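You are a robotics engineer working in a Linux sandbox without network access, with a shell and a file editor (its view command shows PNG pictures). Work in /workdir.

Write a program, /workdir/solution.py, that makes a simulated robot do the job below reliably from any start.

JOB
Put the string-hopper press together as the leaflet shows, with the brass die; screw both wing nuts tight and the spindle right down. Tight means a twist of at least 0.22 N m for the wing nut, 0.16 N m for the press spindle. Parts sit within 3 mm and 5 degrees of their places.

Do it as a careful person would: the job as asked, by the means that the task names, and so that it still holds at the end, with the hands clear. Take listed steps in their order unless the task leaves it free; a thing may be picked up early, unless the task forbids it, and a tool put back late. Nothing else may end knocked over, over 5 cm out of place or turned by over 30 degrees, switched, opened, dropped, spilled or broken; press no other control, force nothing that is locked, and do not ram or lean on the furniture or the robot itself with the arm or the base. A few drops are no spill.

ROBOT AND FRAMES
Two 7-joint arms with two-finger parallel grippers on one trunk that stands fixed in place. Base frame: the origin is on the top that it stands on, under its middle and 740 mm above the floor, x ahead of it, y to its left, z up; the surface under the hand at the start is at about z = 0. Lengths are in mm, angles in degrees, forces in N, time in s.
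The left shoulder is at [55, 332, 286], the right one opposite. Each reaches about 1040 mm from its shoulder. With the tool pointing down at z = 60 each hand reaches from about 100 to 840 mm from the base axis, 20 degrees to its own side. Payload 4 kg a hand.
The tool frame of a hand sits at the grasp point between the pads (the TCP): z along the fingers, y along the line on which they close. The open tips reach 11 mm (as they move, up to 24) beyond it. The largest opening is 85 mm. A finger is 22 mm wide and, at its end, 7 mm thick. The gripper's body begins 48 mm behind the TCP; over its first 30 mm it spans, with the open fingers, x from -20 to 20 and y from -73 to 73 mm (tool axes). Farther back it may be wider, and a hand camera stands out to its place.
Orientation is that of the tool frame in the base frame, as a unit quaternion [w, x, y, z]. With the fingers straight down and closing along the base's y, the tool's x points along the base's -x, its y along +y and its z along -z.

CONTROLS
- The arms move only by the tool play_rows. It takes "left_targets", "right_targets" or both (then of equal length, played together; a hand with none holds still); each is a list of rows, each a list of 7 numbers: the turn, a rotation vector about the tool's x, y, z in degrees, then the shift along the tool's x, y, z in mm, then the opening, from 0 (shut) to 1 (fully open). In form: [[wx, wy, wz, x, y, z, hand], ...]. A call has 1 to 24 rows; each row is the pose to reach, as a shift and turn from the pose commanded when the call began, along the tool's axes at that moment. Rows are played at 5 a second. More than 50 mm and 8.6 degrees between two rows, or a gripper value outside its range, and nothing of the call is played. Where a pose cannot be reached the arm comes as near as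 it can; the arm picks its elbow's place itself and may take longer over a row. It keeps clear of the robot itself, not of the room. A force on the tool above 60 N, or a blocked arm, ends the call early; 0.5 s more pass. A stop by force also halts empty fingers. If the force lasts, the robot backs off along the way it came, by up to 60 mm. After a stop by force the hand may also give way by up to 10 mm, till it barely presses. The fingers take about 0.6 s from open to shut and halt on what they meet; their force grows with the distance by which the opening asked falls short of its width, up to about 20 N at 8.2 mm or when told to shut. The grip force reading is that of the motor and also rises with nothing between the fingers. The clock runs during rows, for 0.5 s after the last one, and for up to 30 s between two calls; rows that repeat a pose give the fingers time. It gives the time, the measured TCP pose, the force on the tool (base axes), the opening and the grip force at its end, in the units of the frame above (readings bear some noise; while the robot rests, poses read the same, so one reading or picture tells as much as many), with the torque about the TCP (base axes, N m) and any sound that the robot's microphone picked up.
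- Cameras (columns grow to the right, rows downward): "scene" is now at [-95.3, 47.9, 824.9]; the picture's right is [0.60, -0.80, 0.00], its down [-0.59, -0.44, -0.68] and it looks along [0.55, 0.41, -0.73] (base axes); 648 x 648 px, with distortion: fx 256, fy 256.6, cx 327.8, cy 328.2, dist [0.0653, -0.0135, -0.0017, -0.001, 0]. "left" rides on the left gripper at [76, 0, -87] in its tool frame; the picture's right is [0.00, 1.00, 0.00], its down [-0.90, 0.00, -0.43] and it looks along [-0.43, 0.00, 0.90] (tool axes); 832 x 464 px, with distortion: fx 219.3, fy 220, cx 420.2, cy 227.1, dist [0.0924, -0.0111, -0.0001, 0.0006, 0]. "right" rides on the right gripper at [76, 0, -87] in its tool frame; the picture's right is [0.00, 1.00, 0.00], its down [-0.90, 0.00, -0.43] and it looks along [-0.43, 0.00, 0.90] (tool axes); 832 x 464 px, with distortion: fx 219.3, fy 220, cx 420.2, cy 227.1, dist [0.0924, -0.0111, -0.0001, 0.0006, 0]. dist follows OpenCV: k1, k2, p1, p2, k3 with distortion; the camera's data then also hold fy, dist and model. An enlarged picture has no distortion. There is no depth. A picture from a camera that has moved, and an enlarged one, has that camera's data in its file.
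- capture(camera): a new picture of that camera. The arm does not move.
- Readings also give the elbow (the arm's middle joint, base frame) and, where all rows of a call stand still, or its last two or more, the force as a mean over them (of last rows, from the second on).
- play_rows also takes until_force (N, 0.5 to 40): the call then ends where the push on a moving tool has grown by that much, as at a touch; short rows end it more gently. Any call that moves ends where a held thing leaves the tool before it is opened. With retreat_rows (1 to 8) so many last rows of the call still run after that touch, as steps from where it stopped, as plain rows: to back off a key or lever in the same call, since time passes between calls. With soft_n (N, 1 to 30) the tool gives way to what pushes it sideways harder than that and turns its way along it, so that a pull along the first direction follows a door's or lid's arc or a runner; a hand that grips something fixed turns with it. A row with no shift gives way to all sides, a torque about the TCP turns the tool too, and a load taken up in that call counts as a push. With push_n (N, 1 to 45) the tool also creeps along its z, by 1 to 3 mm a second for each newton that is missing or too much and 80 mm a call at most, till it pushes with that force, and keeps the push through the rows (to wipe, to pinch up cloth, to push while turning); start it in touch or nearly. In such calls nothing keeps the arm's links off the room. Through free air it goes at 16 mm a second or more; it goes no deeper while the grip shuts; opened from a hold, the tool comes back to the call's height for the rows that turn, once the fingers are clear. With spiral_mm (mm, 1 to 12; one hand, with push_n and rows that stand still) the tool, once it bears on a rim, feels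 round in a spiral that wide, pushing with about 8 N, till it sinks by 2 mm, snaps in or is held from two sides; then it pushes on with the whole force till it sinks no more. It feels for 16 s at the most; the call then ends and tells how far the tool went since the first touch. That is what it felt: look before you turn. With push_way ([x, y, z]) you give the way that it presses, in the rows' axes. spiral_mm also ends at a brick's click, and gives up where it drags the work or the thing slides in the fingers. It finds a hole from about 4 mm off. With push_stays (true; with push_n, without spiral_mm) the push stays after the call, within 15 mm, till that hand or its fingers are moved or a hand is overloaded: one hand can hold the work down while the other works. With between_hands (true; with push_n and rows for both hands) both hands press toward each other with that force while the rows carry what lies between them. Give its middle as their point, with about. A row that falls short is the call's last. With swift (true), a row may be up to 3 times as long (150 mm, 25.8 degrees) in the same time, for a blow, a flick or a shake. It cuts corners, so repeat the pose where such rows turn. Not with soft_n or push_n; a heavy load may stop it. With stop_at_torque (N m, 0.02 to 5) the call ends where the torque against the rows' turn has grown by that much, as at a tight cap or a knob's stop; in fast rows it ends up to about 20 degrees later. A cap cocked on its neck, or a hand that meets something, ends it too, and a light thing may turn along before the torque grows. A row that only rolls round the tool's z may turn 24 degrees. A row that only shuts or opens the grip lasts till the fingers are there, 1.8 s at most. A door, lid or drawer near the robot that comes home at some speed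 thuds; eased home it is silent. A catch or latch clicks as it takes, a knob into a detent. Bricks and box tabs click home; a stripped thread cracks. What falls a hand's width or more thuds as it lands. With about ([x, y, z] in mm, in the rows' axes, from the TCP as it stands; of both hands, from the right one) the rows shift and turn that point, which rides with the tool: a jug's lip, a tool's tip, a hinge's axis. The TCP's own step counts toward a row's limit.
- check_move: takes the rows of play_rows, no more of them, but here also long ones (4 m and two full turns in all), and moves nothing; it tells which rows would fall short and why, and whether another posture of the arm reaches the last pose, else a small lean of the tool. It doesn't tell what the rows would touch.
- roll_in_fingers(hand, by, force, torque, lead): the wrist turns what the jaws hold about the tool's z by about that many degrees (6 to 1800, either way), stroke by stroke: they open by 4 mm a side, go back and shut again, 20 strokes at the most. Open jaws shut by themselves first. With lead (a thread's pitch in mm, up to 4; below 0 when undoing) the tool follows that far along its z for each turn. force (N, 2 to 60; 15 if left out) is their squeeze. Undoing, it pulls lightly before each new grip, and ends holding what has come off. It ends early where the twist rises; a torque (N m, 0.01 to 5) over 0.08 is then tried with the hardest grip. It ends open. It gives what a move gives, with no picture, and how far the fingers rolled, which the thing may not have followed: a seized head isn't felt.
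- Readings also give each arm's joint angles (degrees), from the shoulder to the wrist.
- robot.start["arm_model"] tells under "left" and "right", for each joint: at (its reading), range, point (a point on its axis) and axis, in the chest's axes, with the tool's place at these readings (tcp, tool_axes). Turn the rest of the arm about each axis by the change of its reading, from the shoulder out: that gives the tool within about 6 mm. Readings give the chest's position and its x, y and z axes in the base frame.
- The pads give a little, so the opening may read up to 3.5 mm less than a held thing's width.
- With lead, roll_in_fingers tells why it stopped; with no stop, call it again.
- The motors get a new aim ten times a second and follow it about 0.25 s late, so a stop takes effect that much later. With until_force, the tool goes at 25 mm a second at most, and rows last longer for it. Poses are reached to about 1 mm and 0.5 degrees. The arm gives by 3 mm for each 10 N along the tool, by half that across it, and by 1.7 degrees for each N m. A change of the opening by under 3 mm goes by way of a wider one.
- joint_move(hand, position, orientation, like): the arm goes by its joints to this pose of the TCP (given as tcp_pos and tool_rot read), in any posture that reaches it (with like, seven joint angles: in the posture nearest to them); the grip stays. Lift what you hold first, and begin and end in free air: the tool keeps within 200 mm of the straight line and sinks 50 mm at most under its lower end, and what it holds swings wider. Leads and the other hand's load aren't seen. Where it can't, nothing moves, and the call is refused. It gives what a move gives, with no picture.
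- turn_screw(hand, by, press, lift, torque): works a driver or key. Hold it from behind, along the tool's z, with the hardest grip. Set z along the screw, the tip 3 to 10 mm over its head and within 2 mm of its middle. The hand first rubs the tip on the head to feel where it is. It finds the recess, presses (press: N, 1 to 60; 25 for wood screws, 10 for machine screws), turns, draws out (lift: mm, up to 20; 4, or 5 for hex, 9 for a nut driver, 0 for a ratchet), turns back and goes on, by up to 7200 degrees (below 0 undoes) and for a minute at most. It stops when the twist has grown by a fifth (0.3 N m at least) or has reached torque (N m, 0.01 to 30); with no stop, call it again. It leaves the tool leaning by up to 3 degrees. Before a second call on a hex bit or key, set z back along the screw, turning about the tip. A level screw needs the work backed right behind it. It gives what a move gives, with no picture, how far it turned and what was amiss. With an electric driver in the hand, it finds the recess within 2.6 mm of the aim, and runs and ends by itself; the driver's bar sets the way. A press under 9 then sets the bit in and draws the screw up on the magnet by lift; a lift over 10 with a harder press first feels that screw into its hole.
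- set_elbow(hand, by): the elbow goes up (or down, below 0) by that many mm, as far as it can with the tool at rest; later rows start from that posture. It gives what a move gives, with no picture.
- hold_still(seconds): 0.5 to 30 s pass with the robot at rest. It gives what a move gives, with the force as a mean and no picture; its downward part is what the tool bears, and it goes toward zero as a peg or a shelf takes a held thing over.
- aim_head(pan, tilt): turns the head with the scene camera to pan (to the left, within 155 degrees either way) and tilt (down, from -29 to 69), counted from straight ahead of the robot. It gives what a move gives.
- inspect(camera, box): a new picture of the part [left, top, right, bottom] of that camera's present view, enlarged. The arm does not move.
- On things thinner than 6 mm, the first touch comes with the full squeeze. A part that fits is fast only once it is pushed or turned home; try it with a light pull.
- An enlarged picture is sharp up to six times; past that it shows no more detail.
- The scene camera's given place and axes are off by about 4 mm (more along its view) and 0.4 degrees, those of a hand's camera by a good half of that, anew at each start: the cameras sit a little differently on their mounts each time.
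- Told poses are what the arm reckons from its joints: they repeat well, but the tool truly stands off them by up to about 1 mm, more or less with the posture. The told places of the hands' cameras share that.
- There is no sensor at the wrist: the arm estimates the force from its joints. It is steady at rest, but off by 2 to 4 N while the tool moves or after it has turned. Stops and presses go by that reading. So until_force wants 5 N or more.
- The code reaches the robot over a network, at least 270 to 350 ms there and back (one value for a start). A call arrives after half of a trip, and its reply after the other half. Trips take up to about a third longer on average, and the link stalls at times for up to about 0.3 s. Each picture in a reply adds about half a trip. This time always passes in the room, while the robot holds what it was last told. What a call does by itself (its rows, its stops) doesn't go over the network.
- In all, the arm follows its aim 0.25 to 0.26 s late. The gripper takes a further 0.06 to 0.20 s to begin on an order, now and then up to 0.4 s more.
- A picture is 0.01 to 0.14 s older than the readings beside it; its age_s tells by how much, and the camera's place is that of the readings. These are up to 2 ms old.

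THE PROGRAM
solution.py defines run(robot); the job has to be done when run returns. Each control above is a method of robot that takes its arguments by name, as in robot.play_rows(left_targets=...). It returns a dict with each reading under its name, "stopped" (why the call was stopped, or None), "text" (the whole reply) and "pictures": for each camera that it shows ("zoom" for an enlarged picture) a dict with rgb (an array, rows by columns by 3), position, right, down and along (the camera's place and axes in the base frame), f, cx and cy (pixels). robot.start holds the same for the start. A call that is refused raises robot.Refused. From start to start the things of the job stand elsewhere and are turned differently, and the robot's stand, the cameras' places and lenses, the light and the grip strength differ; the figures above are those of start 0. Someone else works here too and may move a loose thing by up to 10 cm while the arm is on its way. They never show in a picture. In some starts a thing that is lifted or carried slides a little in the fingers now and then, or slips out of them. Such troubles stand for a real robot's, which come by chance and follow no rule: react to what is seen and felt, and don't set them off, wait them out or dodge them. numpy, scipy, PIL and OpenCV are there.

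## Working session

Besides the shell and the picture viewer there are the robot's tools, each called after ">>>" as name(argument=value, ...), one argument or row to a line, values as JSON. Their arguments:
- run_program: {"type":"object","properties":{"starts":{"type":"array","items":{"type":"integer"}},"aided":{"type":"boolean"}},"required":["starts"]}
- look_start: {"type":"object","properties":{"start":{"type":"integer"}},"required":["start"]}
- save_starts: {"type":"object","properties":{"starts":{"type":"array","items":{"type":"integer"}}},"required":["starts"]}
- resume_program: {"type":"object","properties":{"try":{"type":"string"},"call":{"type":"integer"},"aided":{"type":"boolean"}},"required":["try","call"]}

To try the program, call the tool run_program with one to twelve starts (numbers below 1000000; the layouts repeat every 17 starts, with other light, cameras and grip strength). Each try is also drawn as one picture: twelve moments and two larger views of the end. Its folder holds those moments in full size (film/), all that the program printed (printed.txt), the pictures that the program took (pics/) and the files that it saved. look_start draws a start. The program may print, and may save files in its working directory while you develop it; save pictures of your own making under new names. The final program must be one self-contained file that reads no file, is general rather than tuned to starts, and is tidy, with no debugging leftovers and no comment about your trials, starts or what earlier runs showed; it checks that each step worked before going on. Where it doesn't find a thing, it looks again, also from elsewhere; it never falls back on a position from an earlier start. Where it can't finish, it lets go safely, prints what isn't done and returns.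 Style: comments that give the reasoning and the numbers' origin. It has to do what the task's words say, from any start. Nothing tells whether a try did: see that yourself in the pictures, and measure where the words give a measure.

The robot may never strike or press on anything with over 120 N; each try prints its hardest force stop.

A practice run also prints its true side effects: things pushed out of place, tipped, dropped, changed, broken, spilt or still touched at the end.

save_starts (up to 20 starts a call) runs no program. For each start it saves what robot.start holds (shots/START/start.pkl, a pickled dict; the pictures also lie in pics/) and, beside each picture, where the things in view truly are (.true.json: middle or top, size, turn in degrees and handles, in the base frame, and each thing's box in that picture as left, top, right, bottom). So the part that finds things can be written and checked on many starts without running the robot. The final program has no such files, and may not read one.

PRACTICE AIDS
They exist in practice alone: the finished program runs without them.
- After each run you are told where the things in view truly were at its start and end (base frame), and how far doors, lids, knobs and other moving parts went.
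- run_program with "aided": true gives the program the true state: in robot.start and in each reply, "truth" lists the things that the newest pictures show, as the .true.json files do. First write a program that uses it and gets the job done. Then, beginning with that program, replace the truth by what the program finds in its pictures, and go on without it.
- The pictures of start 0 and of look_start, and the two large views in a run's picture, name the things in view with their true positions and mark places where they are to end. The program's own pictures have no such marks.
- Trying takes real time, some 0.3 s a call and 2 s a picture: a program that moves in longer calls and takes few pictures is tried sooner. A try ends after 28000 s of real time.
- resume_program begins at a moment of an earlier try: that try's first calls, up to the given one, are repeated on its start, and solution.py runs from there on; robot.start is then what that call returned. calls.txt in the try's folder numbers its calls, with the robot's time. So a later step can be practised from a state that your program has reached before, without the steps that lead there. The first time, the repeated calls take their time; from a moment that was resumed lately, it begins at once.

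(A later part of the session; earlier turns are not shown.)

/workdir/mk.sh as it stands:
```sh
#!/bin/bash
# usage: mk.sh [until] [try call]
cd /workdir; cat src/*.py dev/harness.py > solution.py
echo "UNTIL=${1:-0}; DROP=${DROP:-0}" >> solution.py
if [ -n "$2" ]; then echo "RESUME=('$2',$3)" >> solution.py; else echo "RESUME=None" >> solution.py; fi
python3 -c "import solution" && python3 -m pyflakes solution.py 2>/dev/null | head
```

>>> run_program(
  starts=[300,301,302,303,304,306,307,308,309,310,311,312],
)

```text
start 300: the program ran to its end; ended at 1405 s after 663 calls; force stops 0; side effects: none; picture: runs/041_start300/film.png
truly, at the start (base frame, mm): press stand middle [398.0, 497.0, 97.0], turned 59.0 degrees; brass die middle [335.0, 708.0, 8.0], turned 60.0 degrees; press barrel middle [430.0, 744.0, 28.0], turned 134.0 degrees; wooden piston middle [255.0, 638.0, 36.0], turned -110.0 degrees; press bridge middle [463.0, 370.0, 11.0], turned 41.0 degrees; wing nut middle [225.0, 556.0, 12.0], turned -143.0 degrees; wing nut middle [185.0, 433.0, 12.0], turned 24.0 degrees; press spindle middle [247.0, 411.0, 35.0], turned 52.0 degrees; leaflet middle [218.0, -91.0, 133.0], turned -135.0 degrees; brown mailer tuck flap middle [130.0, 39.0, 2.0], turned to -0.0 degrees (shut 90.0, open 0.0); brown mailer left lid wing middle [149.0, 172.0, 2.0], turned to 0.0 degrees (shut 90.0, open 0.0); leaflet middle [608.0, 310.0, 133.0], turned -134.0 degrees; spindle holder middle [284.0, 360.0, 26.0], turned -135.0 degrees
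truly, at the end (base frame, mm): press stand middle [398.0, 497.0, 97.0], turned 59.0 degrees; brass die middle [398.0, 497.0, 74.0], turned 44.0 degrees; press barrel middle [397.0, 497.0, 97.0], turned 119.0 degrees; wooden piston middle [397.0, 497.0, 105.0], turned 63.0 degrees; press bridge middle [398.0, 496.0, 180.0], turned -121.0 degrees; wing nut middle [361.0, 435.0, 197.0], turned -106.0 degrees; wing nut middle [435.0, 558.0, 197.0], turned 91.0 degrees; press spindle middle [398.0, 496.0, 188.0], turned 90.0 degrees; spindle holder middle [284.0, 360.0, 26.0], turned -135.0 degrees; leaflet middle [608.0, 310.0, 133.0], turned -134.0 degrees; star die middle [591.0, 583.0, 8.0], turned 45.0 degrees; leaflet middle [218.0, -91.0, 133.0], turned -135.0 degrees
truly, parts that move: brown mailer tuck flap turns from 90 (shut) to 0 (open) degrees: -0 at the start, -0 to -0 on the way, -0 at the end; brown mailer left lid wing turns from 90 (shut) to 0 (open) degrees: 0 at the start, 0 to 0 on the way, 0 at the end; brown mailer left inner wall turns from 90 (shut) to 0 (open) degrees: 0 at the start, 0 to 0 on the way, 0 at the end; brown mailer left wall top turns from 90 (shut) to 0 (open) degrees: 0 at the start, 0 to 0 on the way, 0 at the end; brown mailer left front ear turns from 90 (shut) to 0 (open) degrees: -0 at the start, -0 to -0 on the way, -0 at the end; brown mailer left outer wall turns from 90 (shut) to 0 (open) degrees: -0 at the start, -0 to -0 on the way, -0 at the end; brown mailer left back ear turns from 90 (shut) to 0 (open) degrees: 0 at the start, 0 to 0 on the way, 0 at the end; brown mailer back wall turns from 90 (shut) to 0 (open) degrees: -0 at the start, -0 to -0 on the way, -0 at the end
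piston: stopped in row 1 (left hand): the held thing left the tool; the commanded pose is now the measured one; trying again
wing nut: stopped in row 8 (left hand): the held thing left the tool; the commanded pose is now the measured one; trying again
wing nut: stopped in row 2 (left hand): the held thing left the tool; the commanded pose is now the measured one; trying again
wing nut: it is not where it was; trying again
The press is put together and tight.

start 301: the simulator could not run this start; take another

start 302: the program ran to its end; ended at 1382 s after 646 calls; force stops 0; side effects: none; picture: runs/041_start302/film.png
truly, at the start (base frame, mm): press stand middle [372.0, 546.0, 97.0], turned -143.0 degrees; brass die middle [157.0, 502.0, 8.0], turned -7.0 degrees; press barrel middle [381.0, 787.0, 28.0], turned 99.0 degrees; wooden piston middle [657.0, 645.0, 36.0], turned 139.0 degrees; press bridge middle [494.0, 468.0, 11.0], turned -141.0 degrees; wing nut middle [182.0, 366.0, 12.0], turned 64.0 degrees; wing nut middle [222.0, 433.0, 12.0], turned 169.0 degrees; press spindle middle [398.0, 322.0, 13.0], turned -42.0 degrees; leaflet middle [218.0, -91.0, 133.0], turned -135.0 degrees; spindle holder middle [283.0, 361.0, 26.0], turned -135.0 degrees; leaflet middle [622.0, 308.0, 133.0], turned -133.0 degrees; star die middle [591.0, 583.0, 8.0], turned 45.0 degrees; brown mailer tuck flap middle [130.0, 39.0, 2.0], turned to -0.0 degrees (shut 90.0, open 0.0); brown mailer left lid wing middle [149.0, 172.0, 2.0], turned to 0.0 degrees (shut 90.0, open 0.0); brown mailer left inner wall middle [88.0, 356.0, 2.0], turned to 0.0 degrees (shut 90.0, open 0.0)
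truly, at the end (base frame, mm): press stand middle [372.0, 546.0, 97.0], turned -143.0 degrees; brass die middle [372.0, 546.0, 74.0], turned 19.0 degrees; press barrel middle [372.0, 546.0, 97.0], turned 61.0 degrees; wooden piston middle [372.0, 545.0, 105.0], turned 86.0 degrees; press bridge middle [373.0, 546.0, 180.0], turned -143.0 degrees; wing nut middle [314.0, 502.0, 197.0], turned 95.0 degrees; wing nut middle [429.0, 589.0, 197.0], turned 106.0 degrees; press spindle middle [373.0, 546.0, 188.0], turned 51.0 degrees; spindle holder middle [283.0, 361.0, 26.0], turned -135.0 degrees; star die middle [591.0, 583.0, 8.0], turned 45.0 degrees; leaflet middle [218.0, -91.0, 133.0], turned -135.0 degrees; leaflet middle [622.0, 308.0, 133.0], turned -133.0 degrees
truly, parts that move: brown mailer tuck flap turns from 90 (shut) to 0 (open) degrees: -0 at the start, -0 to -0 on the way, -0 at the end; brown mailer left lid wing turns from 90 (shut) to 0 (open) degrees: 0 at the start, 0 to 0 on the way, 0 at the end; brown mailer left inner wall turns from 90 (shut) to 0 (open) degrees: 0 at the start, 0 to 0 on the way, 0 at the end; brown mailer left front ear turns from 90 (shut) to 0 (open) degrees: -0 at the start, -0 to -0 on the way, -0 at the end; brown mailer left outer wall turns from 90 (shut) to 0 (open) degrees: -0 at the start, -0 to -0 on the way, -0 at the end; brown mailer left back ear turns from 90 (shut) to 0 (open) degrees: 0 at the start, 0 to 0 on the way, 0 at the end; brown mailer front wall turns from 90 (shut) to 0 (open) degrees: 0 at the start, 0 to 0 on the way, 0 at the end; brown mailer left wall top turns from 90 (shut) to 0 (open) degrees: 0 at the start, 0 to 0 on the way, 0 at the end
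brass die: stopped in row 7 (left hand): the held thing left the tool; the commanded pose is now the measured one; trying again
wing nut: stopped in row 7 (left hand): the held thing left the tool; the commanded pose is now the measured one; trying again
wing nut: stopped in row 7 (left hand): the held thing left the tool; the commanded pose is now the measured one; trying again
wing nut: stopped in row 8 (left hand): the held thing left the tool; the commanded pose is now the measured one; trying again
The press is put together and tight.

start 303: the simulator could not run this start; take another

start 304: the program ran to its end; ended at 1106 s after 518 calls; force stops 0; side effects: none; picture: runs/041_start304/film.png
truly, at the start (base frame, mm): press stand middle [368.0, 592.0, 97.0], turned -142.0 degrees; brass die middle [446.0, 740.0, 8.0], turned -55.0 degrees; press barrel middle [193.0, 629.0, 28.0], turned -126.0 degrees; wooden piston middle [408.0, 834.0, 36.0], turned 1.0 degrees; press bridge middle [461.0, 473.0, 11.0], turned 16.0 degrees; wing nut middle [137.0, 420.0, 12.0], turned 98.0 degrees; wing nut middle [227.0, 476.0, 12.0], turned -150.0 degrees; press spindle middle [346.0, 298.0, 13.0], turned 136.0 degrees; leaflet middle [218.0, -91.0, 133.0], turned -135.0 degrees; oil cup middle [496.0, 874.0, 14.0], turned -160.0 degrees; oil cup middle [554.0, 810.0, 14.0], turned -105.0 degrees; brown mailer tuck flap middle [130.0, 39.0, 2.0], turned to -0.0 degrees (shut 90.0, open 0.0); brown mailer left lid wing middle [149.0, 172.0, 2.0], turned to 0.0 degrees (shut 90.0, open 0.0)
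truly, at the end (base frame, mm): press stand middle [369.0, 592.0, 97.0], turned -142.0 degrees; brass die middle [369.0, 592.0, 74.0], turned -122.0 degrees; press barrel middle [369.0, 592.0, 97.0], turned 138.0 degrees; wooden piston middle [369.0, 593.0, 105.0], turned -35.0 degrees; press bridge middle [369.0, 592.0, 180.0], turned 38.0 degrees; wing nut middle [312.0, 547.0, 197.0], turned 91.0 degrees; wing nut middle [425.0, 637.0, 197.0], turned 85.0 degrees; press spindle middle [369.0, 592.0, 188.0], turned -173.0 degrees; spindle holder middle [283.0, 361.0, 26.0], turned -135.0 degrees; star die middle [591.0, 583.0, 8.0], turned 45.0 degrees; leaflet middle [218.0, -91.0, 133.0], turned -135.0 degrees
truly, parts that move: brown mailer tuck flap turns from 90 (shut) to 0 (open) degrees: -0 at the start, -0 to -0 on the way, -0 at the end; brown mailer left lid wing turns from 90 (shut) to 0 (open) degrees: 0 at the start, 0 to 0 on the way, 0 at the end; brown mailer left inner wall turns from 90 (shut) to 0 (open) degrees: 0 at the start, 0 to 0 on the way, 0 at the end; brown mailer left front ear turns from 90 (shut) to 0 (open) degrees: -0 at the start, -0 to -0 on the way, -0 at the end; brown mailer left outer wall turns from 90 (shut) to 0 (open) degrees: -0 at the start, -0 to -0 on the way, -0 at the end; brown mailer left back ear turns from 90 (shut) to 0 (open) degrees: 0 at the start, 0 to 0 on the way, 0 at the end; brown mailer left wall top turns from 90 (shut) to 0 (open) degrees: 0 at the start, 0 to 0 on the way, 0 at the end; brown mailer front wall turns from 90 (shut) to 0 (open) degrees: 0 at the start, 0 to 0 on the way, 0 at the end
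The press is put together and tight.

start 306: the program ran to its end; ended at 1115 s after 516 calls; force stops 0; side effects: none; picture: runs/041_start306/film.png
truly, at the start (base frame, mm): press stand middle [366.0, 555.0, 97.0], turned 59.0 degrees; brass die middle [234.0, 669.0, 8.0], turned -90.0 degrees; press barrel middle [324.0, 732.0, 28.0], turned -16.0 degrees; wooden piston middle [420.0, 772.0, 36.0], turned -31.0 degrees; press bridge middle [458.0, 406.0, 11.0], turned -146.0 degrees; wing nut middle [105.0, 493.0, 12.0], turned 120.0 degrees; wing nut middle [197.0, 391.0, 12.0], turned 101.0 degrees; press spindle middle [293.0, 274.0, 13.0], turned 10.0 degrees; leaflet middle [218.0, -91.0, 133.0], turned -135.0 degrees; leaflet middle [557.0, 259.0, 133.0], turned -132.0 degrees; spindle holder middle [347.0, 303.0, 26.0], turned -120.0 degrees; brown mailer tuck flap middle [130.0, 39.0, 2.0], turned to -0.0 degrees (shut 90.0, open 0.0); brown mailer left lid wing middle [149.0, 172.0, 2.0], turned to 0.0 degrees (shut 90.0, open 0.0); brown mailer left inner wall middle [88.0, 356.0, 2.0], turned to 0.0 degrees (shut 90.0, open 0.0)
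truly, at the end (base frame, mm): press stand middle [366.0, 555.0, 97.0], turned 59.0 degrees; brass die middle [367.0, 555.0, 74.0], turned -91.0 degrees; press barrel middle [367.0, 555.0, 97.0], turned -32.0 degrees; wooden piston middle [367.0, 555.0, 105.0], turned -47.0 degrees; press bridge middle [367.0, 555.0, 180.0], turned -121.0 degrees; wing nut middle [403.0, 617.0, 197.0], turned 102.0 degrees; wing nut middle [329.0, 493.0, 197.0], turned 84.0 degrees; press spindle middle [367.0, 555.0, 188.0], turned 74.0 degrees; spindle holder middle [353.0, 303.0, 26.0], turned -118.0 degrees; star die middle [591.0, 583.0, 8.0], turned 45.0 degrees; leaflet middle [218.0, -91.0, 133.0], turned -135.0 degrees; leaflet middle [557.0, 259.0, 133.0], turned -132.0 degrees
truly, parts that move: brown mailer tuck flap turns from 90 (shut) to 0 (open) degrees: -0 at the start, -0 to -0 on the way, -0 at the end; brown mailer left lid wing turns from 90 (shut) to 0 (open) degrees: 0 at the start, 0 to 0 on the way, 0 at the end; brown mailer left inner wall turns from 90 (shut) to 0 (open) degrees: 0 at the start, 0 to 0 on the way, 0 at the end; brown mailer left front ear turns from 90 (shut) to 0 (open) degrees: -0 at the start, -0 to -0 on the way, -0 at the end; brown mailer left outer wall turns from 90 (shut) to 0 (open) degrees: -0 at the start, -0 to -0 on the way, -0 at the end; brown mailer left wall top turns from 90 (shut) to 0 (open) degrees: 0 at the start, 0 to 0 on the way, 0 at the end; brown mailer left back ear turns from 90 (shut) to 0 (open) degrees: 0 at the start, 0 to 0 on the way, 0 at the end; brown mailer front wall turns from 90 (shut) to 0 (open) degrees: 0 at the start, 0 to 0 on the way, 0 at the end
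The press is put together and tight.

start 307: the program ran to its end; ended at 1124 s after 520 calls; force stops 0; side effects: none; picture: runs/041_start307/film.png
truly, at the start (base frame, mm): press stand middle [332.0, 585.0, 97.0], turned 72.0 degrees; brass die middle [448.0, 735.0, 8.0], turned -45.0 degrees; press barrel middle [589.0, 630.0, 28.0], turned -105.0 degrees; wooden piston middle [528.0, 685.0, 36.0], turned -20.0 degrees; press bridge middle [493.0, 443.0, 11.0], turned 160.0 degrees; wing nut middle [217.0, 342.0, 12.0], turned -23.0 degrees; wing nut middle [379.0, 376.0, 12.0], turned -35.0 degrees; press spindle middle [392.0, 224.0, 13.0], turned -124.0 degrees; leaflet middle [253.0, -124.0, 133.0], turned -135.0 degrees; brown mailer left lid wing middle [184.0, 137.0, 2.0], turned to 0.0 degrees (shut 90.0, open 0.0); brown mailer tuck flap middle [166.0, 4.0, 2.0], turned to -0.0 degrees (shut 90.0, open 0.0); leaflet middle [601.0, 240.0, 133.0], turned -131.0 degrees; spindle holder middle [318.0, 325.0, 26.0], turned -135.0 degrees; brown mailer lid middle [108.0, 62.0, 2.0], turned to -0.0 degrees (shut 90.0, open 0.0); brown mailer left back ear middle [129.0, 206.0, 2.0], turned to 0.0 degrees (shut 90.0, open 0.0); brown mailer back wall middle [48.0, 122.0, 2.0], turned to -0.0 degrees (shut 90.0, open 0.0)
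truly, at the end (base frame, mm): press stand middle [332.0, 585.0, 97.0], turned 72.0 degrees; brass die middle [332.0, 585.0, 74.0], turned -109.0 degrees; press barrel middle [332.0, 586.0, 97.0], turned -93.0 degrees; wooden piston middle [332.0, 585.0, 105.0], turned -68.0 degrees; press bridge middle [332.0, 586.0, 180.0], turned -108.0 degrees; wing nut middle [310.0, 516.0, 197.0], turned -105.0 degrees; wing nut middle [354.0, 653.0, 197.0], turned -77.0 degrees; press spindle middle [332.0, 586.0, 188.0], turned -106.0 degrees; leaflet middle [253.0, -124.0, 133.0], turned -135.0 degrees; spindle holder middle [318.0, 325.0, 26.0], turned -135.0 degrees
truly, parts that move: brown mailer left lid wing turns from 90 (shut) to 0 (open) degrees: 0 at the start, 0 to 0 on the way, 0 at the end; brown mailer tuck flap turns from 90 (shut) to 0 (open) degrees: -0 at the start, -0 to -0 on the way, -0 at the end; brown mailer lid turns from 90 (shut) to 0 (open) degrees: -0 at the start, -0 to -0 on the way, -0 at the end; brown mailer left back ear turns from 90 (shut) to 0 (open) degrees: 0 at the start, 0 to 0 on the way, 0 at the end; brown mailer back wall turns from 90 (shut) to 0 (open) degrees: -0 at the start, -0 to -0 on the way, -0 at the end; brown mailer left inner wall turns from 90 (shut) to 0 (open) degrees: 0 at the start, 0 to 0 on the way, 0 at the end; brown mailer left front ear turns from 90 (shut) to 0 (open) degrees: -0 at the start, -0 to -0 on the way, -0 at the end; brown mailer left wall top turns from 90 (shut) to 0 (open) degrees: 0 at the start, 0 to 0 on the way, 0 at the end
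The press is put together and tight.

start 308: the program ran to its end; ended at 1287 s after 608 calls; force stops 0; side effects: none; picture: runs/041_start308/film.png
truly, at the start (base frame, mm): press stand middle [407.0, 489.0, 97.0], turned -83.0 degrees; brass die middle [438.0, 776.0, 8.0], turned 157.0 degrees; press barrel middle [509.0, 703.0, 28.0], turned 13.0 degrees; wooden piston middle [538.0, 612.0, 36.0], turned -102.0 degrees; press bridge middle [498.0, 356.0, 11.0], turned 47.0 degrees; wing nut middle [192.0, 515.0, 12.0], turned 9.0 degrees; wing nut middle [241.0, 436.0, 12.0], turned 157.0 degrees; press spindle middle [295.0, 198.0, 13.0], turned 69.0 degrees; leaflet middle [252.0, -122.0, 133.0], turned -136.0 degrees; star die middle [626.0, 548.0, 8.0], turned 45.0 degrees; oil cup middle [589.0, 775.0, 14.0], turned -105.0 degrees; lotus knob middle [665.0, 714.0, 27.0], turned 45.0 degrees; oil cup middle [531.0, 839.0, 14.0], turned -160.0 degrees; brown mailer tuck flap middle [166.0, 4.0, 2.0], turned to -0.0 degrees (shut 90.0, open 0.0); leaflet middle [615.0, 216.0, 133.0], turned -136.0 degrees; brown mailer left lid wing middle [184.0, 137.0, 2.0], turned to 0.0 degrees (shut 90.0, open 0.0)
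truly, at the end (base frame, mm): press stand middle [407.0, 489.0, 97.0], turned -83.0 degrees; brass die middle [408.0, 489.0, 74.0], turned 40.0 degrees; press barrel middle [408.0, 490.0, 97.0], turned -25.0 degrees; wooden piston middle [409.0, 490.0, 105.0], turned -95.0 degrees; press bridge middle [408.0, 490.0, 180.0], turned 97.0 degrees; wing nut middle [415.0, 417.0, 197.0], turned -119.0 degrees; wing nut middle [399.0, 560.0, 197.0], turned 94.0 degrees; press spindle middle [408.0, 490.0, 188.0], turned 35.0 degrees; spindle holder middle [318.0, 325.0, 26.0], turned -135.0 degrees; leaflet middle [252.0, -122.0, 133.0], turned -136.0 degrees; star die middle [626.0, 548.0, 8.0], turned 45.0 degrees; leaflet middle [615.0, 216.0, 133.0], turned -136.0 degrees
truly, parts that move: brown mailer tuck flap turns from 90 (shut) to 0 (open) degrees: -0 at the start, -0 to -0 on the way, -0 at the end; brown mailer left lid wing turns from 90 (shut) to 0 (open) degrees: 0 at the start, 0 to 0 on the way, 0 at the end; brown mailer left inner wall turns from 90 (shut) to 0 (open) degrees: 0 at the start, 0 to 0 on the way, 0 at the end; brown mailer left wall top turns from 90 (shut) to 0 (open) degrees: 0 at the start, 0 to 0 on the way, 0 at the end; brown mailer left front ear turns from 90 (shut) to 0 (open) degrees: -0 at the start, -0 to -0 on the way, -0 at the end; brown mailer left outer wall turns from 90 (shut) to 0 (open) degrees: -0 at the start, -0 to -0 on the way, -0 at the end; brown mailer left back ear turns from 90 (shut) to 0 (open) degrees: 0 at the start, 0 to 0 on the way, 0 at the end; brown mailer front wall turns from 90 (shut) to 0 (open) degrees: 0 at the start, 0 to 0 on the way, 0 at the end
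brass die: stopped in row 6 (left hand): the held thing left the tool; the commanded pose is now the measured one; trying again
wing nut: stopped in row 8 (left hand): the held thing left the tool; the commanded pose is now the measured one; trying again
spindle: the arm fell short of its pose; trying again
The press is put together and tight.

start 309: the program ran to its end; ended at 1122 s after 525 calls; force stops 0; side effects: none; picture: runs/041_start309/film.png
truly, at the start (base frame, mm): press stand middle [373.0, 537.0, 97.0], turned -144.0 degrees; brass die middle [288.0, 673.0, 8.0], turned -93.0 degrees; press barrel middle [526.0, 734.0, 28.0], turned 50.0 degrees; wooden piston middle [460.0, 689.0, 36.0], turned -77.0 degrees; press bridge middle [499.0, 469.0, 11.0], turned 52.0 degrees; wing nut middle [169.0, 530.0, 12.0], turned -128.0 degrees; wing nut middle [176.0, 454.0, 12.0], turned -137.0 degrees; press spindle middle [317.0, 251.0, 13.0], turned 44.0 degrees; leaflet middle [218.0, -91.0, 133.0], turned -135.0 degrees; brown mailer tuck flap middle [130.0, 39.0, 2.0], turned to -0.0 degrees (shut 90.0, open 0.0); leaflet middle [595.0, 282.0, 133.0], turned -133.0 degrees; brown mailer left lid wing middle [149.0, 172.0, 2.0], turned to 0.0 degrees (shut 90.0, open 0.0); brown mailer lid middle [72.0, 97.0, 2.0], turned to -0.0 degrees (shut 90.0, open 0.0); spindle holder middle [283.0, 361.0, 26.0], turned -135.0 degrees
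truly, at the end (base frame, mm): press stand middle [373.0, 537.0, 97.0], turned -144.0 degrees; brass die middle [373.0, 537.0, 74.0], turned -73.0 degrees; press barrel middle [373.0, 537.0, 97.0], turned -19.0 degrees; wooden piston middle [373.0, 536.0, 105.0], turned -39.0 degrees; press bridge middle [374.0, 537.0, 180.0], turned 36.0 degrees; wing nut middle [315.0, 494.0, 197.0], turned 96.0 degrees; wing nut middle [431.0, 579.0, 197.0], turned -90.0 degrees; press spindle middle [374.0, 537.0, 188.0], turned 46.0 degrees; spindle holder middle [283.0, 361.0, 26.0], turned -135.0 degrees; star die middle [591.0, 583.0, 8.0], turned 45.0 degrees; leaflet middle [595.0, 282.0, 133.0], turned -133.0 degrees; leaflet middle [218.0, -91.0, 133.0], turned -135.0 degrees
truly, parts that move: brown mailer tuck flap turns from 90 (shut) to 0 (open) degrees: -0 at the start, -0 to -0 on the way, -0 at the end; brown mailer left lid wing turns from 90 (shut) to 0 (open) degrees: 0 at the start, 0 to 0 on the way, 0 at the end; brown mailer lid turns from 90 (shut) to 0 (open) degrees: -0 at the start, -0 to -0 on the way, -0 at the end; brown mailer left inner wall turns from 90 (shut) to 0 (open) degrees: 0 at the start, 0 to 0 on the way, 0 at the end; brown mailer left wall top turns from 90 (shut) to 0 (open) degrees: 0 at the start, 0 to 0 on the way, 0 at the end; brown mailer left front ear turns from 90 (shut) to 0 (open) degrees: -0 at the start, -0 to -0 on the way, -0 at the end; brown mailer left outer wall turns from 90 (shut) to 0 (open) degrees: -0 at the start, -0 to -0 on the way, -0 at the end; brown mailer left back ear turns from 90 (shut) to 0 (open) degrees: 0 at the start, 0 to 0 on the way, 0 at the end
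piston: it is not where it was; trying again
The press is put together and tight.

start 310: the program ran to its end; ended at 1105 s after 485 calls; force stops 0; side effects: none; picture: runs/041_start310/film.png
truly, at the start (base frame, mm): press stand middle [235.0, -215.0, 97.0], turned 89.0 degrees; brass die middle [370.0, -481.0, 8.0], turned 74.0 degrees; press barrel middle [388.0, -172.0, 28.0], turned -55.0 degrees; wooden piston middle [183.0, -510.0, 36.0], turned 76.0 degrees; press bridge middle [81.0, -189.0, 11.0], turned -124.0 degrees; wing nut middle [398.0, -54.0, 12.0], turned 22.0 degrees; wing nut middle [328.0, -32.0, 12.0], turned 178.0 degrees; press spindle middle [253.0, 18.0, 12.0], turned 158.0 degrees; oil cup middle [368.0, -569.0, 14.0], turned 65.0 degrees; oil cup middle [369.0, -659.0, 14.0], turned 100.0 degrees; oil cup middle [282.0, -564.0, 14.0], turned 120.0 degrees; oil cup middle [290.0, -654.0, 14.0], turned 90.0 degrees; brown mailer left inner wall middle [290.0, 86.0, 2.0], turned to -0.0 degrees (shut 90.0, open 0.0); brown mailer left front ear middle [376.0, 163.0, 2.0], turned to -0.0 degrees (shut 90.0, open 0.0); brown mailer left wall top middle [290.0, 120.0, 2.0], turned to -0.0 degrees (shut 90.0, open 0.0); oil cup middle [212.0, -649.0, 14.0], turned 75.0 degrees
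truly, at the end (base frame, mm): press stand middle [235.0, -215.0, 97.0], turned 89.0 degrees; brass die middle [235.0, -215.0, 74.0], turned -154.0 degrees; press barrel middle [234.0, -214.0, 97.0], turned -41.0 degrees; wooden piston middle [235.0, -214.0, 105.0], turned -179.0 degrees; press bridge middle [235.0, -214.0, 180.0], turned 90.0 degrees; wing nut middle [234.0, -287.0, 197.0], turned -1.0 degrees; wing nut middle [235.0, -143.0, 197.0], turned 168.0 degrees; press spindle middle [235.0, -214.0, 188.0], turned 76.0 degrees; spindle holder middle [155.0, -55.0, 26.0], turned 90.0 degrees; lotus knob middle [185.0, -575.0, 27.0], turned -90.0 degrees; small bead middle [125.0, -680.0, 7.0], turned 90.0 degrees; oil cup middle [212.0, -649.0, 14.0], turned 75.0 degrees; star die middle [95.0, -430.0, 8.0], turned -90.0 degrees; oil cup middle [282.0, -564.0, 14.0], turned 120.0 degrees; leaflet middle [-94.0, -800.0, 133.0], turned 90.0 degrees
truly, parts that move: brown mailer left inner wall turns from 90 (shut) to 0 (open) degrees: -0 at the start, -0 to -0 on the way, -0 at the end; brown mailer left front ear turns from 90 (shut) to 0 (open) degrees: -0 at the start, -0 to -0 on the way, -0 at the end; brown mailer left wall top turns from 90 (shut) to 0 (open) degrees: -0 at the start, -0 to -0 on the way, -0 at the end; brown mailer front wall turns from 90 (shut) to 0 (open) degrees: -0 at the start, -0 to -0 on the way, -0 at the end; brown mailer left outer wall turns from 90 (shut) to 0 (open) degrees: 0 at the start, 0 to 0 on the way, 0 at the end; brown mailer right outer wall turns from 90 (shut) to 0 (open) degrees: -0 at the start, -0 to -0 on the way, -0 at the end; brown mailer right front ear turns from 90 (shut) to 0 (open) degrees: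 -0 at the start, -0 to -0 on the way, -0 at the end; brown mailer right wall top turns from 90 (shut) to 0 (open) degrees: -0 at the start, -0 to -0 on the way, -0 at the end
The press is put together and tight.

start 311: the simulator could not run this start; take another

start 312: the program ran to its end; ended at 1281 s after 632 calls; force stops 0; side effects: none; picture: runs/041_start312/film.png
truly, at the start (base frame, mm): press stand middle [388.0, 551.0, 97.0], turned -132.0 degrees; brass die middle [397.0, 756.0, 8.0], turned 175.0 degrees; press barrel middle [272.0, 607.0, 28.0], turned -129.0 degrees; wooden piston middle [588.0, 650.0, 36.0], turned -9.0 degrees; press bridge middle [466.0, 401.0, 11.0], turned -100.0 degrees; wing nut middle [209.0, 577.0, 12.0], turned -164.0 degrees; wing nut middle [225.0, 498.0, 12.0], turned 108.0 degrees; press spindle middle [201.0, 398.0, 13.0], turned 135.0 degrees; leaflet middle [252.0, -122.0, 133.0], turned -136.0 degrees; brown mailer tuck flap middle [166.0, 4.0, 2.0], turned to -0.0 degrees (shut 90.0, open 0.0); brown mailer left lid wing middle [184.0, 137.0, 2.0], turned to 0.0 degrees (shut 90.0, open 0.0); spindle holder middle [318.0, 325.0, 26.0], turned -135.0 degrees; brown mailer lid middle [108.0, 62.0, 2.0], turned to -0.0 degrees (shut 90.0, open 0.0); leaflet middle [632.0, 304.0, 133.0], turned -137.0 degrees; brown mailer left back ear middle [129.0, 206.0, 2.0], turned to 0.0 degrees (shut 90.0, open 0.0); star die middle [626.0, 548.0, 8.0], turned 45.0 degrees
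truly, at the end (base frame, mm): press stand middle [388.0, 551.0, 97.0], turned -133.0 degrees; brass die middle [388.0, 551.0, 74.0], turned 131.0 degrees; press barrel middle [388.0, 551.0, 97.0], turned 173.0 degrees; wooden piston middle [388.0, 551.0, 105.0], turned -54.0 degrees; press bridge middle [387.0, 551.0, 180.0], turned -133.0 degrees; wing nut middle [339.0, 498.0, 197.0], turned 90.0 degrees; wing nut middle [437.0, 604.0, 197.0], turned -88.0 degrees; press spindle middle [387.0, 551.0, 188.0], turned 107.0 degrees; leaflet middle [252.0, -122.0, 133.0], turned -136.0 degrees; spindle holder middle [318.0, 325.0, 26.0], turned -135.0 degrees; star die middle [626.0, 548.0, 8.0], turned 45.0 degrees; leaflet middle [632.0, 304.0, 133.0], turned -137.0 degrees
truly, parts that move: brown mailer tuck flap turns from 90 (shut) to 0 (open) degrees: -0 at the start, -0 to -0 on the way, -0 at the end; brown mailer left lid wing turns from 90 (shut) to 0 (open) degrees: 0 at the start, 0 to 0 on the way, 0 at the end; brown mailer lid turns from 90 (shut) to 0 (open) degrees: -0 at the start, -0 to -0 on the way, -0 at the end; brown mailer left back ear turns from 90 (shut) to 0 (open) degrees: 0 at the start, 0 to 0 on the way, 0 at the end; brown mailer left inner wall turns from 90 (shut) to 0 (open) degrees: 0 at the start, 0 to 0 on the way, 0 at the end; brown mailer left wall top turns from 90 (shut) to 0 (open) degrees: 0 at the start, 0 to 0 on the way, 0 at the end; brown mailer left front ear turns from 90 (shut) to 0 (open) degrees: -0 at the start, -0 to -0 on the way, -0 at the end; brown mailer left outer wall turns from 90 (shut) to 0 (open) degrees: -0 at the start, -0 to -0 on the way, -0 at the end
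piston: stopped in row 7 (left hand): the held thing left the tool; the commanded pose is now the measured one; trying again
bridge: the hands find no way to move it; trying again
wing nut: its thread did not catch; trying again
wing nut: it has shifted in the fingers; trying again
wing nut: it has shifted in the fingers; trying again
wing nut: stopped in row 8 (left hand): the held thing left the tool; the commanded pose is now the measured one; trying again
wing nut: it is not where it was; trying again
The press is put together and tight.
```

```bash
cd /workdir; cat dev/t0.py | head -30; sed -n 1,3p runs/041_start308/calls.txt | cut -c1-300; ls runs/041_start308 | head
```

```text
# views from the tool's own saved pictures
exec(open('/workdir/dev/p0.py').read())
import json
def tpic(run,n):
    f=glob.glob(f'/workdir/runs/{run}/pics/{n}_*.png' if isinstance(n,str) and n.isdigit() else f'/workdir/runs/{run}/pics/{n}.png' if isinstance(n,str) else f'/workdir/runs/{run}/pics/{n:03d}_*.png')[0]
    return {**json.load(open(f[:-4]+'.json')),'rgb':np.ascontiguousarray(cv2.imread(f)[...,::-1])}
_a=Arm(Fake(),'left'); TOLD=inverse(_a.pose)@told_camera(Fake.start['pictures']['left'])
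def tmount(run):
    f=sorted(glob.glob(f'/workdir/runs/{run}/pics/*_zoom.png'))[0].split('/')[-1][:-4]
    view=View(tpic(run,f),TOLD)
    pads=max((fitted(OPEN_PADS,shift(*5*way),view,[3,3,4,.2,.2,.2]) for way in (0*Z,*ALL_WAYS[:6])),key=lambda f:f.match)
    print('pads',f,place_of(pads.pose),turn_of(pads.pose),pads.match)
    return inverse(pads.pose)@TOLD
def tview(run,n,mount,width):
    p=tpic(run,n); tool=told_camera(p)@inverse(TOLD); v=View(p,tool@mount,apply(tool,corners_of(hand_boxes(width)[:10]))); v.tool=tool; return v
def ps(p): return f"{place_of(p)} h{heading(p[:,0]):.1f} l{angle_between(p[:3,2],Z):.1f}"
def fs(f): return f"{ps(f.pose)} m{f.match:.2f} s{f.seen:.2f} p{f.proof:.0f}"
1 4.8 s play_rows
2 8.3 s play_rows
3 9.6 s hold_still
calls.txt
film
film.png
pics
printed.txt
solution.py
```

View /workdir/runs/041_start312/film.png

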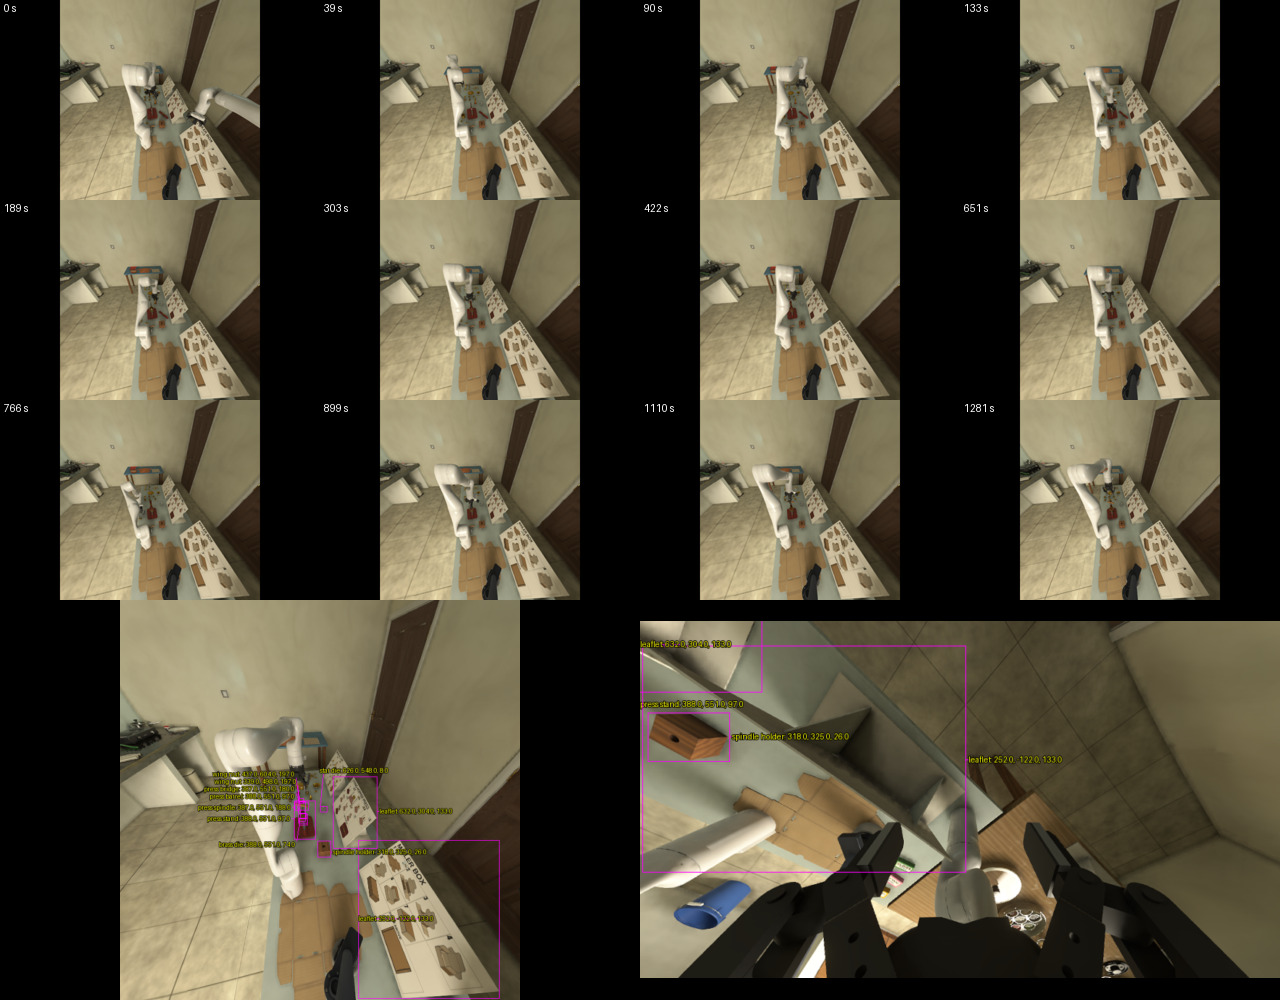

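```bash
cd /workdir; ./mk.sh
```

```text
(no output)
```

>>> run_program(
  starts=[306,308,312],
  aided=true,
)

```text
start 306: the program ran to its end; ended at 1076 s after 516 calls; force stops 0; side effects: none; picture: runs/042_start306/film.png
truly, at the start (base frame, mm): press stand middle [366.0, 555.0, 97.0], turned 59.0 degrees; brass die middle [234.0, 669.0, 8.0], turned -90.0 degrees; press barrel middle [324.0, 732.0, 28.0], turned -16.0 degrees; wooden piston middle [420.0, 772.0, 36.0], turned -31.0 degrees; press bridge middle [458.0, 406.0, 11.0], turned -146.0 degrees; wing nut middle [105.0, 493.0, 12.0], turned 120.0 degrees; wing nut middle [197.0, 391.0, 12.0], turned 101.0 degrees; press spindle middle [293.0, 274.0, 13.0], turned 10.0 degrees; leaflet middle [218.0, -91.0, 133.0], turned -135.0 degrees; leaflet middle [557.0, 259.0, 133.0], turned -132.0 degrees; spindle holder middle [347.0, 303.0, 26.0], turned -120.0 degrees; brown mailer tuck flap middle [130.0, 39.0, 2.0], turned to -0.0 degrees (shut 90.0, open 0.0); brown mailer left lid wing middle [149.0, 172.0, 2.0], turned to 0.0 degrees (shut 90.0, open 0.0); brown mailer left inner wall middle [88.0, 356.0, 2.0], turned to 0.0 degrees (shut 90.0, open 0.0)
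truly, at the end (base frame, mm): press stand middle [366.0, 555.0, 97.0], turned 59.0 degrees; brass die middle [367.0, 555.0, 74.0], turned -45.0 degrees; press barrel middle [366.0, 555.0, 97.0], turned -32.0 degrees; wooden piston middle [366.0, 556.0, 105.0], turned -47.0 degrees; press bridge middle [367.0, 555.0, 180.0], turned -121.0 degrees; wing nut middle [403.0, 617.0, 197.0], turned 100.0 degrees; wing nut middle [329.0, 493.0, 197.0], turned 80.0 degrees; press spindle middle [367.0, 555.0, 188.0], turned 75.0 degrees; spindle holder middle [353.0, 303.0, 26.0], turned -117.0 degrees; star die middle [591.0, 583.0, 8.0], turned 45.0 degrees; leaflet middle [218.0, -91.0, 133.0], turned -135.0 degrees; leaflet middle [557.0, 259.0, 133.0], turned -132.0 degrees
truly, parts that move: brown mailer tuck flap turns from 90 (shut) to 0 (open) degrees: -0 at the start, -0 to -0 on the way, -0 at the end; brown mailer left lid wing turns from 90 (shut) to 0 (open) degrees: 0 at the start, 0 to 0 on the way, 0 at the end; brown mailer left inner wall turns from 90 (shut) to 0 (open) degrees: 0 at the start, 0 to 0 on the way, 0 at the end; brown mailer left front ear turns from 90 (shut) to 0 (open) degrees: -0 at the start, -0 to -0 on the way, -0 at the end; brown mailer left outer wall turns from 90 (shut) to 0 (open) degrees: -0 at the start, -0 to -0 on the way, -0 at the end; brown mailer left wall top turns from 90 (shut) to 0 (open) degrees: 0 at the start, 0 to 0 on the way, 0 at the end; brown mailer left back ear turns from 90 (shut) to 0 (open) degrees: 0 at the start, 0 to 0 on the way, 0 at the end; brown mailer front wall turns from 90 (shut) to 0 (open) degrees: 0 at the start, 0 to 0 on the way, 0 at the end
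[516] The press is put together and tight. cpu 99 mem 195

start 308: the program ran to its end; ended at 1118 s after 538 calls; force stops 0; side effects: none; picture: runs/042_start308/film.png
truly, at the start (base frame, mm): press stand middle [407.0, 489.0, 97.0], turned -83.0 degrees; brass die middle [438.0, 776.0, 8.0], turned 157.0 degrees; press barrel middle [509.0, 703.0, 28.0], turned 13.0 degrees; wooden piston middle [538.0, 612.0, 36.0], turned -102.0 degrees; press bridge middle [498.0, 356.0, 11.0], turned 47.0 degrees; wing nut middle [192.0, 515.0, 12.0], turned 9.0 degrees; wing nut middle [241.0, 436.0, 12.0], turned 157.0 degrees; press spindle middle [295.0, 198.0, 13.0], turned 69.0 degrees; leaflet middle [252.0, -122.0, 133.0], turned -136.0 degrees; star die middle [626.0, 548.0, 8.0], turned 45.0 degrees; oil cup middle [589.0, 775.0, 14.0], turned -105.0 degrees; lotus knob middle [665.0, 714.0, 27.0], turned 45.0 degrees; oil cup middle [531.0, 839.0, 14.0], turned -160.0 degrees; brown mailer tuck flap middle [166.0, 4.0, 2.0], turned to -0.0 degrees (shut 90.0, open 0.0); leaflet middle [615.0, 216.0, 133.0], turned -136.0 degrees; brown mailer left lid wing middle [184.0, 137.0, 2.0], turned to 0.0 degrees (shut 90.0, open 0.0)
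truly, at the end (base frame, mm): press stand middle [407.0, 489.0, 97.0], turned -84.0 degrees; brass die middle [408.0, 489.0, 74.0], turned 133.0 degrees; press barrel middle [409.0, 489.0, 97.0], turned -26.0 degrees; wooden piston middle [409.0, 489.0, 105.0], turned -81.0 degrees; press bridge middle [408.0, 488.0, 180.0], turned 96.0 degrees; wing nut middle [415.0, 417.0, 197.0], turned -118.0 degrees; wing nut middle [399.0, 560.0, 197.0], turned 95.0 degrees; press spindle middle [408.0, 488.0, 188.0], turned 34.0 degrees; spindle holder middle [318.0, 325.0, 26.0], turned -135.0 degrees; leaflet middle [252.0, -122.0, 133.0], turned -136.0 degrees; star die middle [626.0, 548.0, 8.0], turned 45.0 degrees; leaflet middle [615.0, 216.0, 133.0], turned -136.0 degrees
truly, parts that move: brown mailer tuck flap turns from 90 (shut) to 0 (open) degrees: -0 at the start, -0 to -0 on the way, -0 at the end; brown mailer left lid wing turns from 90 (shut) to 0 (open) degrees: 0 at the start, 0 to 0 on the way, 0 at the end; brown mailer left inner wall turns from 90 (shut) to 0 (open) degrees: 0 at the start, 0 to 0 on the way, 0 at the end; brown mailer left wall top turns from 90 (shut) to 0 (open) degrees: 0 at the start, 0 to 0 on the way, 0 at the end; brown mailer left front ear turns from 90 (shut) to 0 (open) degrees: -0 at the start, -0 to -0 on the way, -0 at the end; brown mailer left outer wall turns from 90 (shut) to 0 (open) degrees: -0 at the start, -0 to -0 on the way, -0 at the end; brown mailer left back ear turns from 90 (shut) to 0 (open) degrees: 0 at the start, 0 to 0 on the way, 0 at the end; brown mailer front wall turns from 90 (shut) to 0 (open) degrees: 0 at the start, 0 to 0 on the way, 0 at the end
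[420] spindle: it is not where it was | [538] The press is put together and tight. cpu 96 mem 188

start 312: the program ran to its end; ended at 1474 s after 730 calls; force stops 0; side effects: none; picture: runs/042_start312/film.png
truly, at the start (base frame, mm): press stand middle [388.0, 551.0, 97.0], turned -132.0 degrees; brass die middle [397.0, 756.0, 8.0], turned 175.0 degrees; press barrel middle [272.0, 607.0, 28.0], turned -129.0 degrees; wooden piston middle [588.0, 650.0, 36.0], turned -9.0 degrees; press bridge middle [466.0, 401.0, 11.0], turned -100.0 degrees; wing nut middle [209.0, 577.0, 12.0], turned -164.0 degrees; wing nut middle [225.0, 498.0, 12.0], turned 108.0 degrees; press spindle middle [201.0, 398.0, 13.0], turned 135.0 degrees; leaflet middle [252.0, -122.0, 133.0], turned -136.0 degrees; brown mailer tuck flap middle [166.0, 4.0, 2.0], turned to -0.0 degrees (shut 90.0, open 0.0); brown mailer left lid wing middle [184.0, 137.0, 2.0], turned to 0.0 degrees (shut 90.0, open 0.0); spindle holder middle [318.0, 325.0, 26.0], turned -135.0 degrees; brown mailer lid middle [108.0, 62.0, 2.0], turned to -0.0 degrees (shut 90.0, open 0.0); leaflet middle [632.0, 304.0, 133.0], turned -137.0 degrees; brown mailer left back ear middle [129.0, 206.0, 2.0], turned to 0.0 degrees (shut 90.0, open 0.0); star die middle [626.0, 548.0, 8.0], turned 45.0 degrees
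truly, at the end (base frame, mm): press stand middle [388.0, 551.0, 97.0], turned -133.0 degrees; brass die middle [388.0, 551.0, 74.0], turned 148.0 degrees; press barrel middle [388.0, 550.0, 97.0], turned -159.0 degrees; wooden piston middle [387.0, 551.0, 105.0], turned 37.0 degrees; press bridge middle [389.0, 550.0, 180.0], turned -133.0 degrees; wing nut middle [340.0, 498.0, 197.0], turned 109.0 degrees; wing nut middle [437.0, 604.0, 197.0], turned 90.0 degrees; press spindle middle [389.0, 550.0, 188.0], turned 62.0 degrees; leaflet middle [252.0, -122.0, 133.0], turned -136.0 degrees; spindle holder middle [318.0, 325.0, 26.0], turned -135.0 degrees; star die middle [626.0, 548.0, 8.0], turned 45.0 degrees; leaflet middle [632.0, 304.0, 133.0], turned -137.0 degrees
truly, parts that move: brown mailer tuck flap turns from 90 (shut) to 0 (open) degrees: -0 at the start, -0 to -0 on the way, -0 at the end; brown mailer left lid wing turns from 90 (shut) to 0 (open) degrees: 0 at the start, 0 to 0 on the way, 0 at the end; brown mailer lid turns from 90 (shut) to 0 (open) degrees: -0 at the start, -0 to -0 on the way, -0 at the end; brown mailer left back ear turns from 90 (shut) to 0 (open) degrees: 0 at the start, 0 to 0 on the way, 0 at the end; brown mailer left inner wall turns from 90 (shut) to 0 (open) degrees: 0 at the start, 0 to 0 on the way, 0 at the end; brown mailer left wall top turns from 90 (shut) to 0 (open) degrees: 0 at the start, 0 to 0 on the way, 0 at the end; brown mailer left front ear turns from 90 (shut) to 0 (open) degrees: -0 at the start, -0 to -0 on the way, -0 at the end; brown mailer left outer wall turns from 90 (shut) to 0 (open) degrees: -0 at the start, -0 to -0 on the way, -0 at the end
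[107] barrel: stopped in row 7 (left hand): the held thing left the tool; the commanded pose is now the measured one | [235] wing nut: stopped in row 2 (left hand): the held thing left the tool; the commanded pose is now the measured one | [293] wing nut: the fingers did not close on it | [320] wing nut: stopped in row 8 (left hand): the held thing left the tool; the commanded pose is now the measured one | [354] wing nut: it is not where it was | [413] wing nut: the fingers did not close on it | [616] spindle: it is not where it was | [730] The press is put together and tight. cpu 372 mem 282
```

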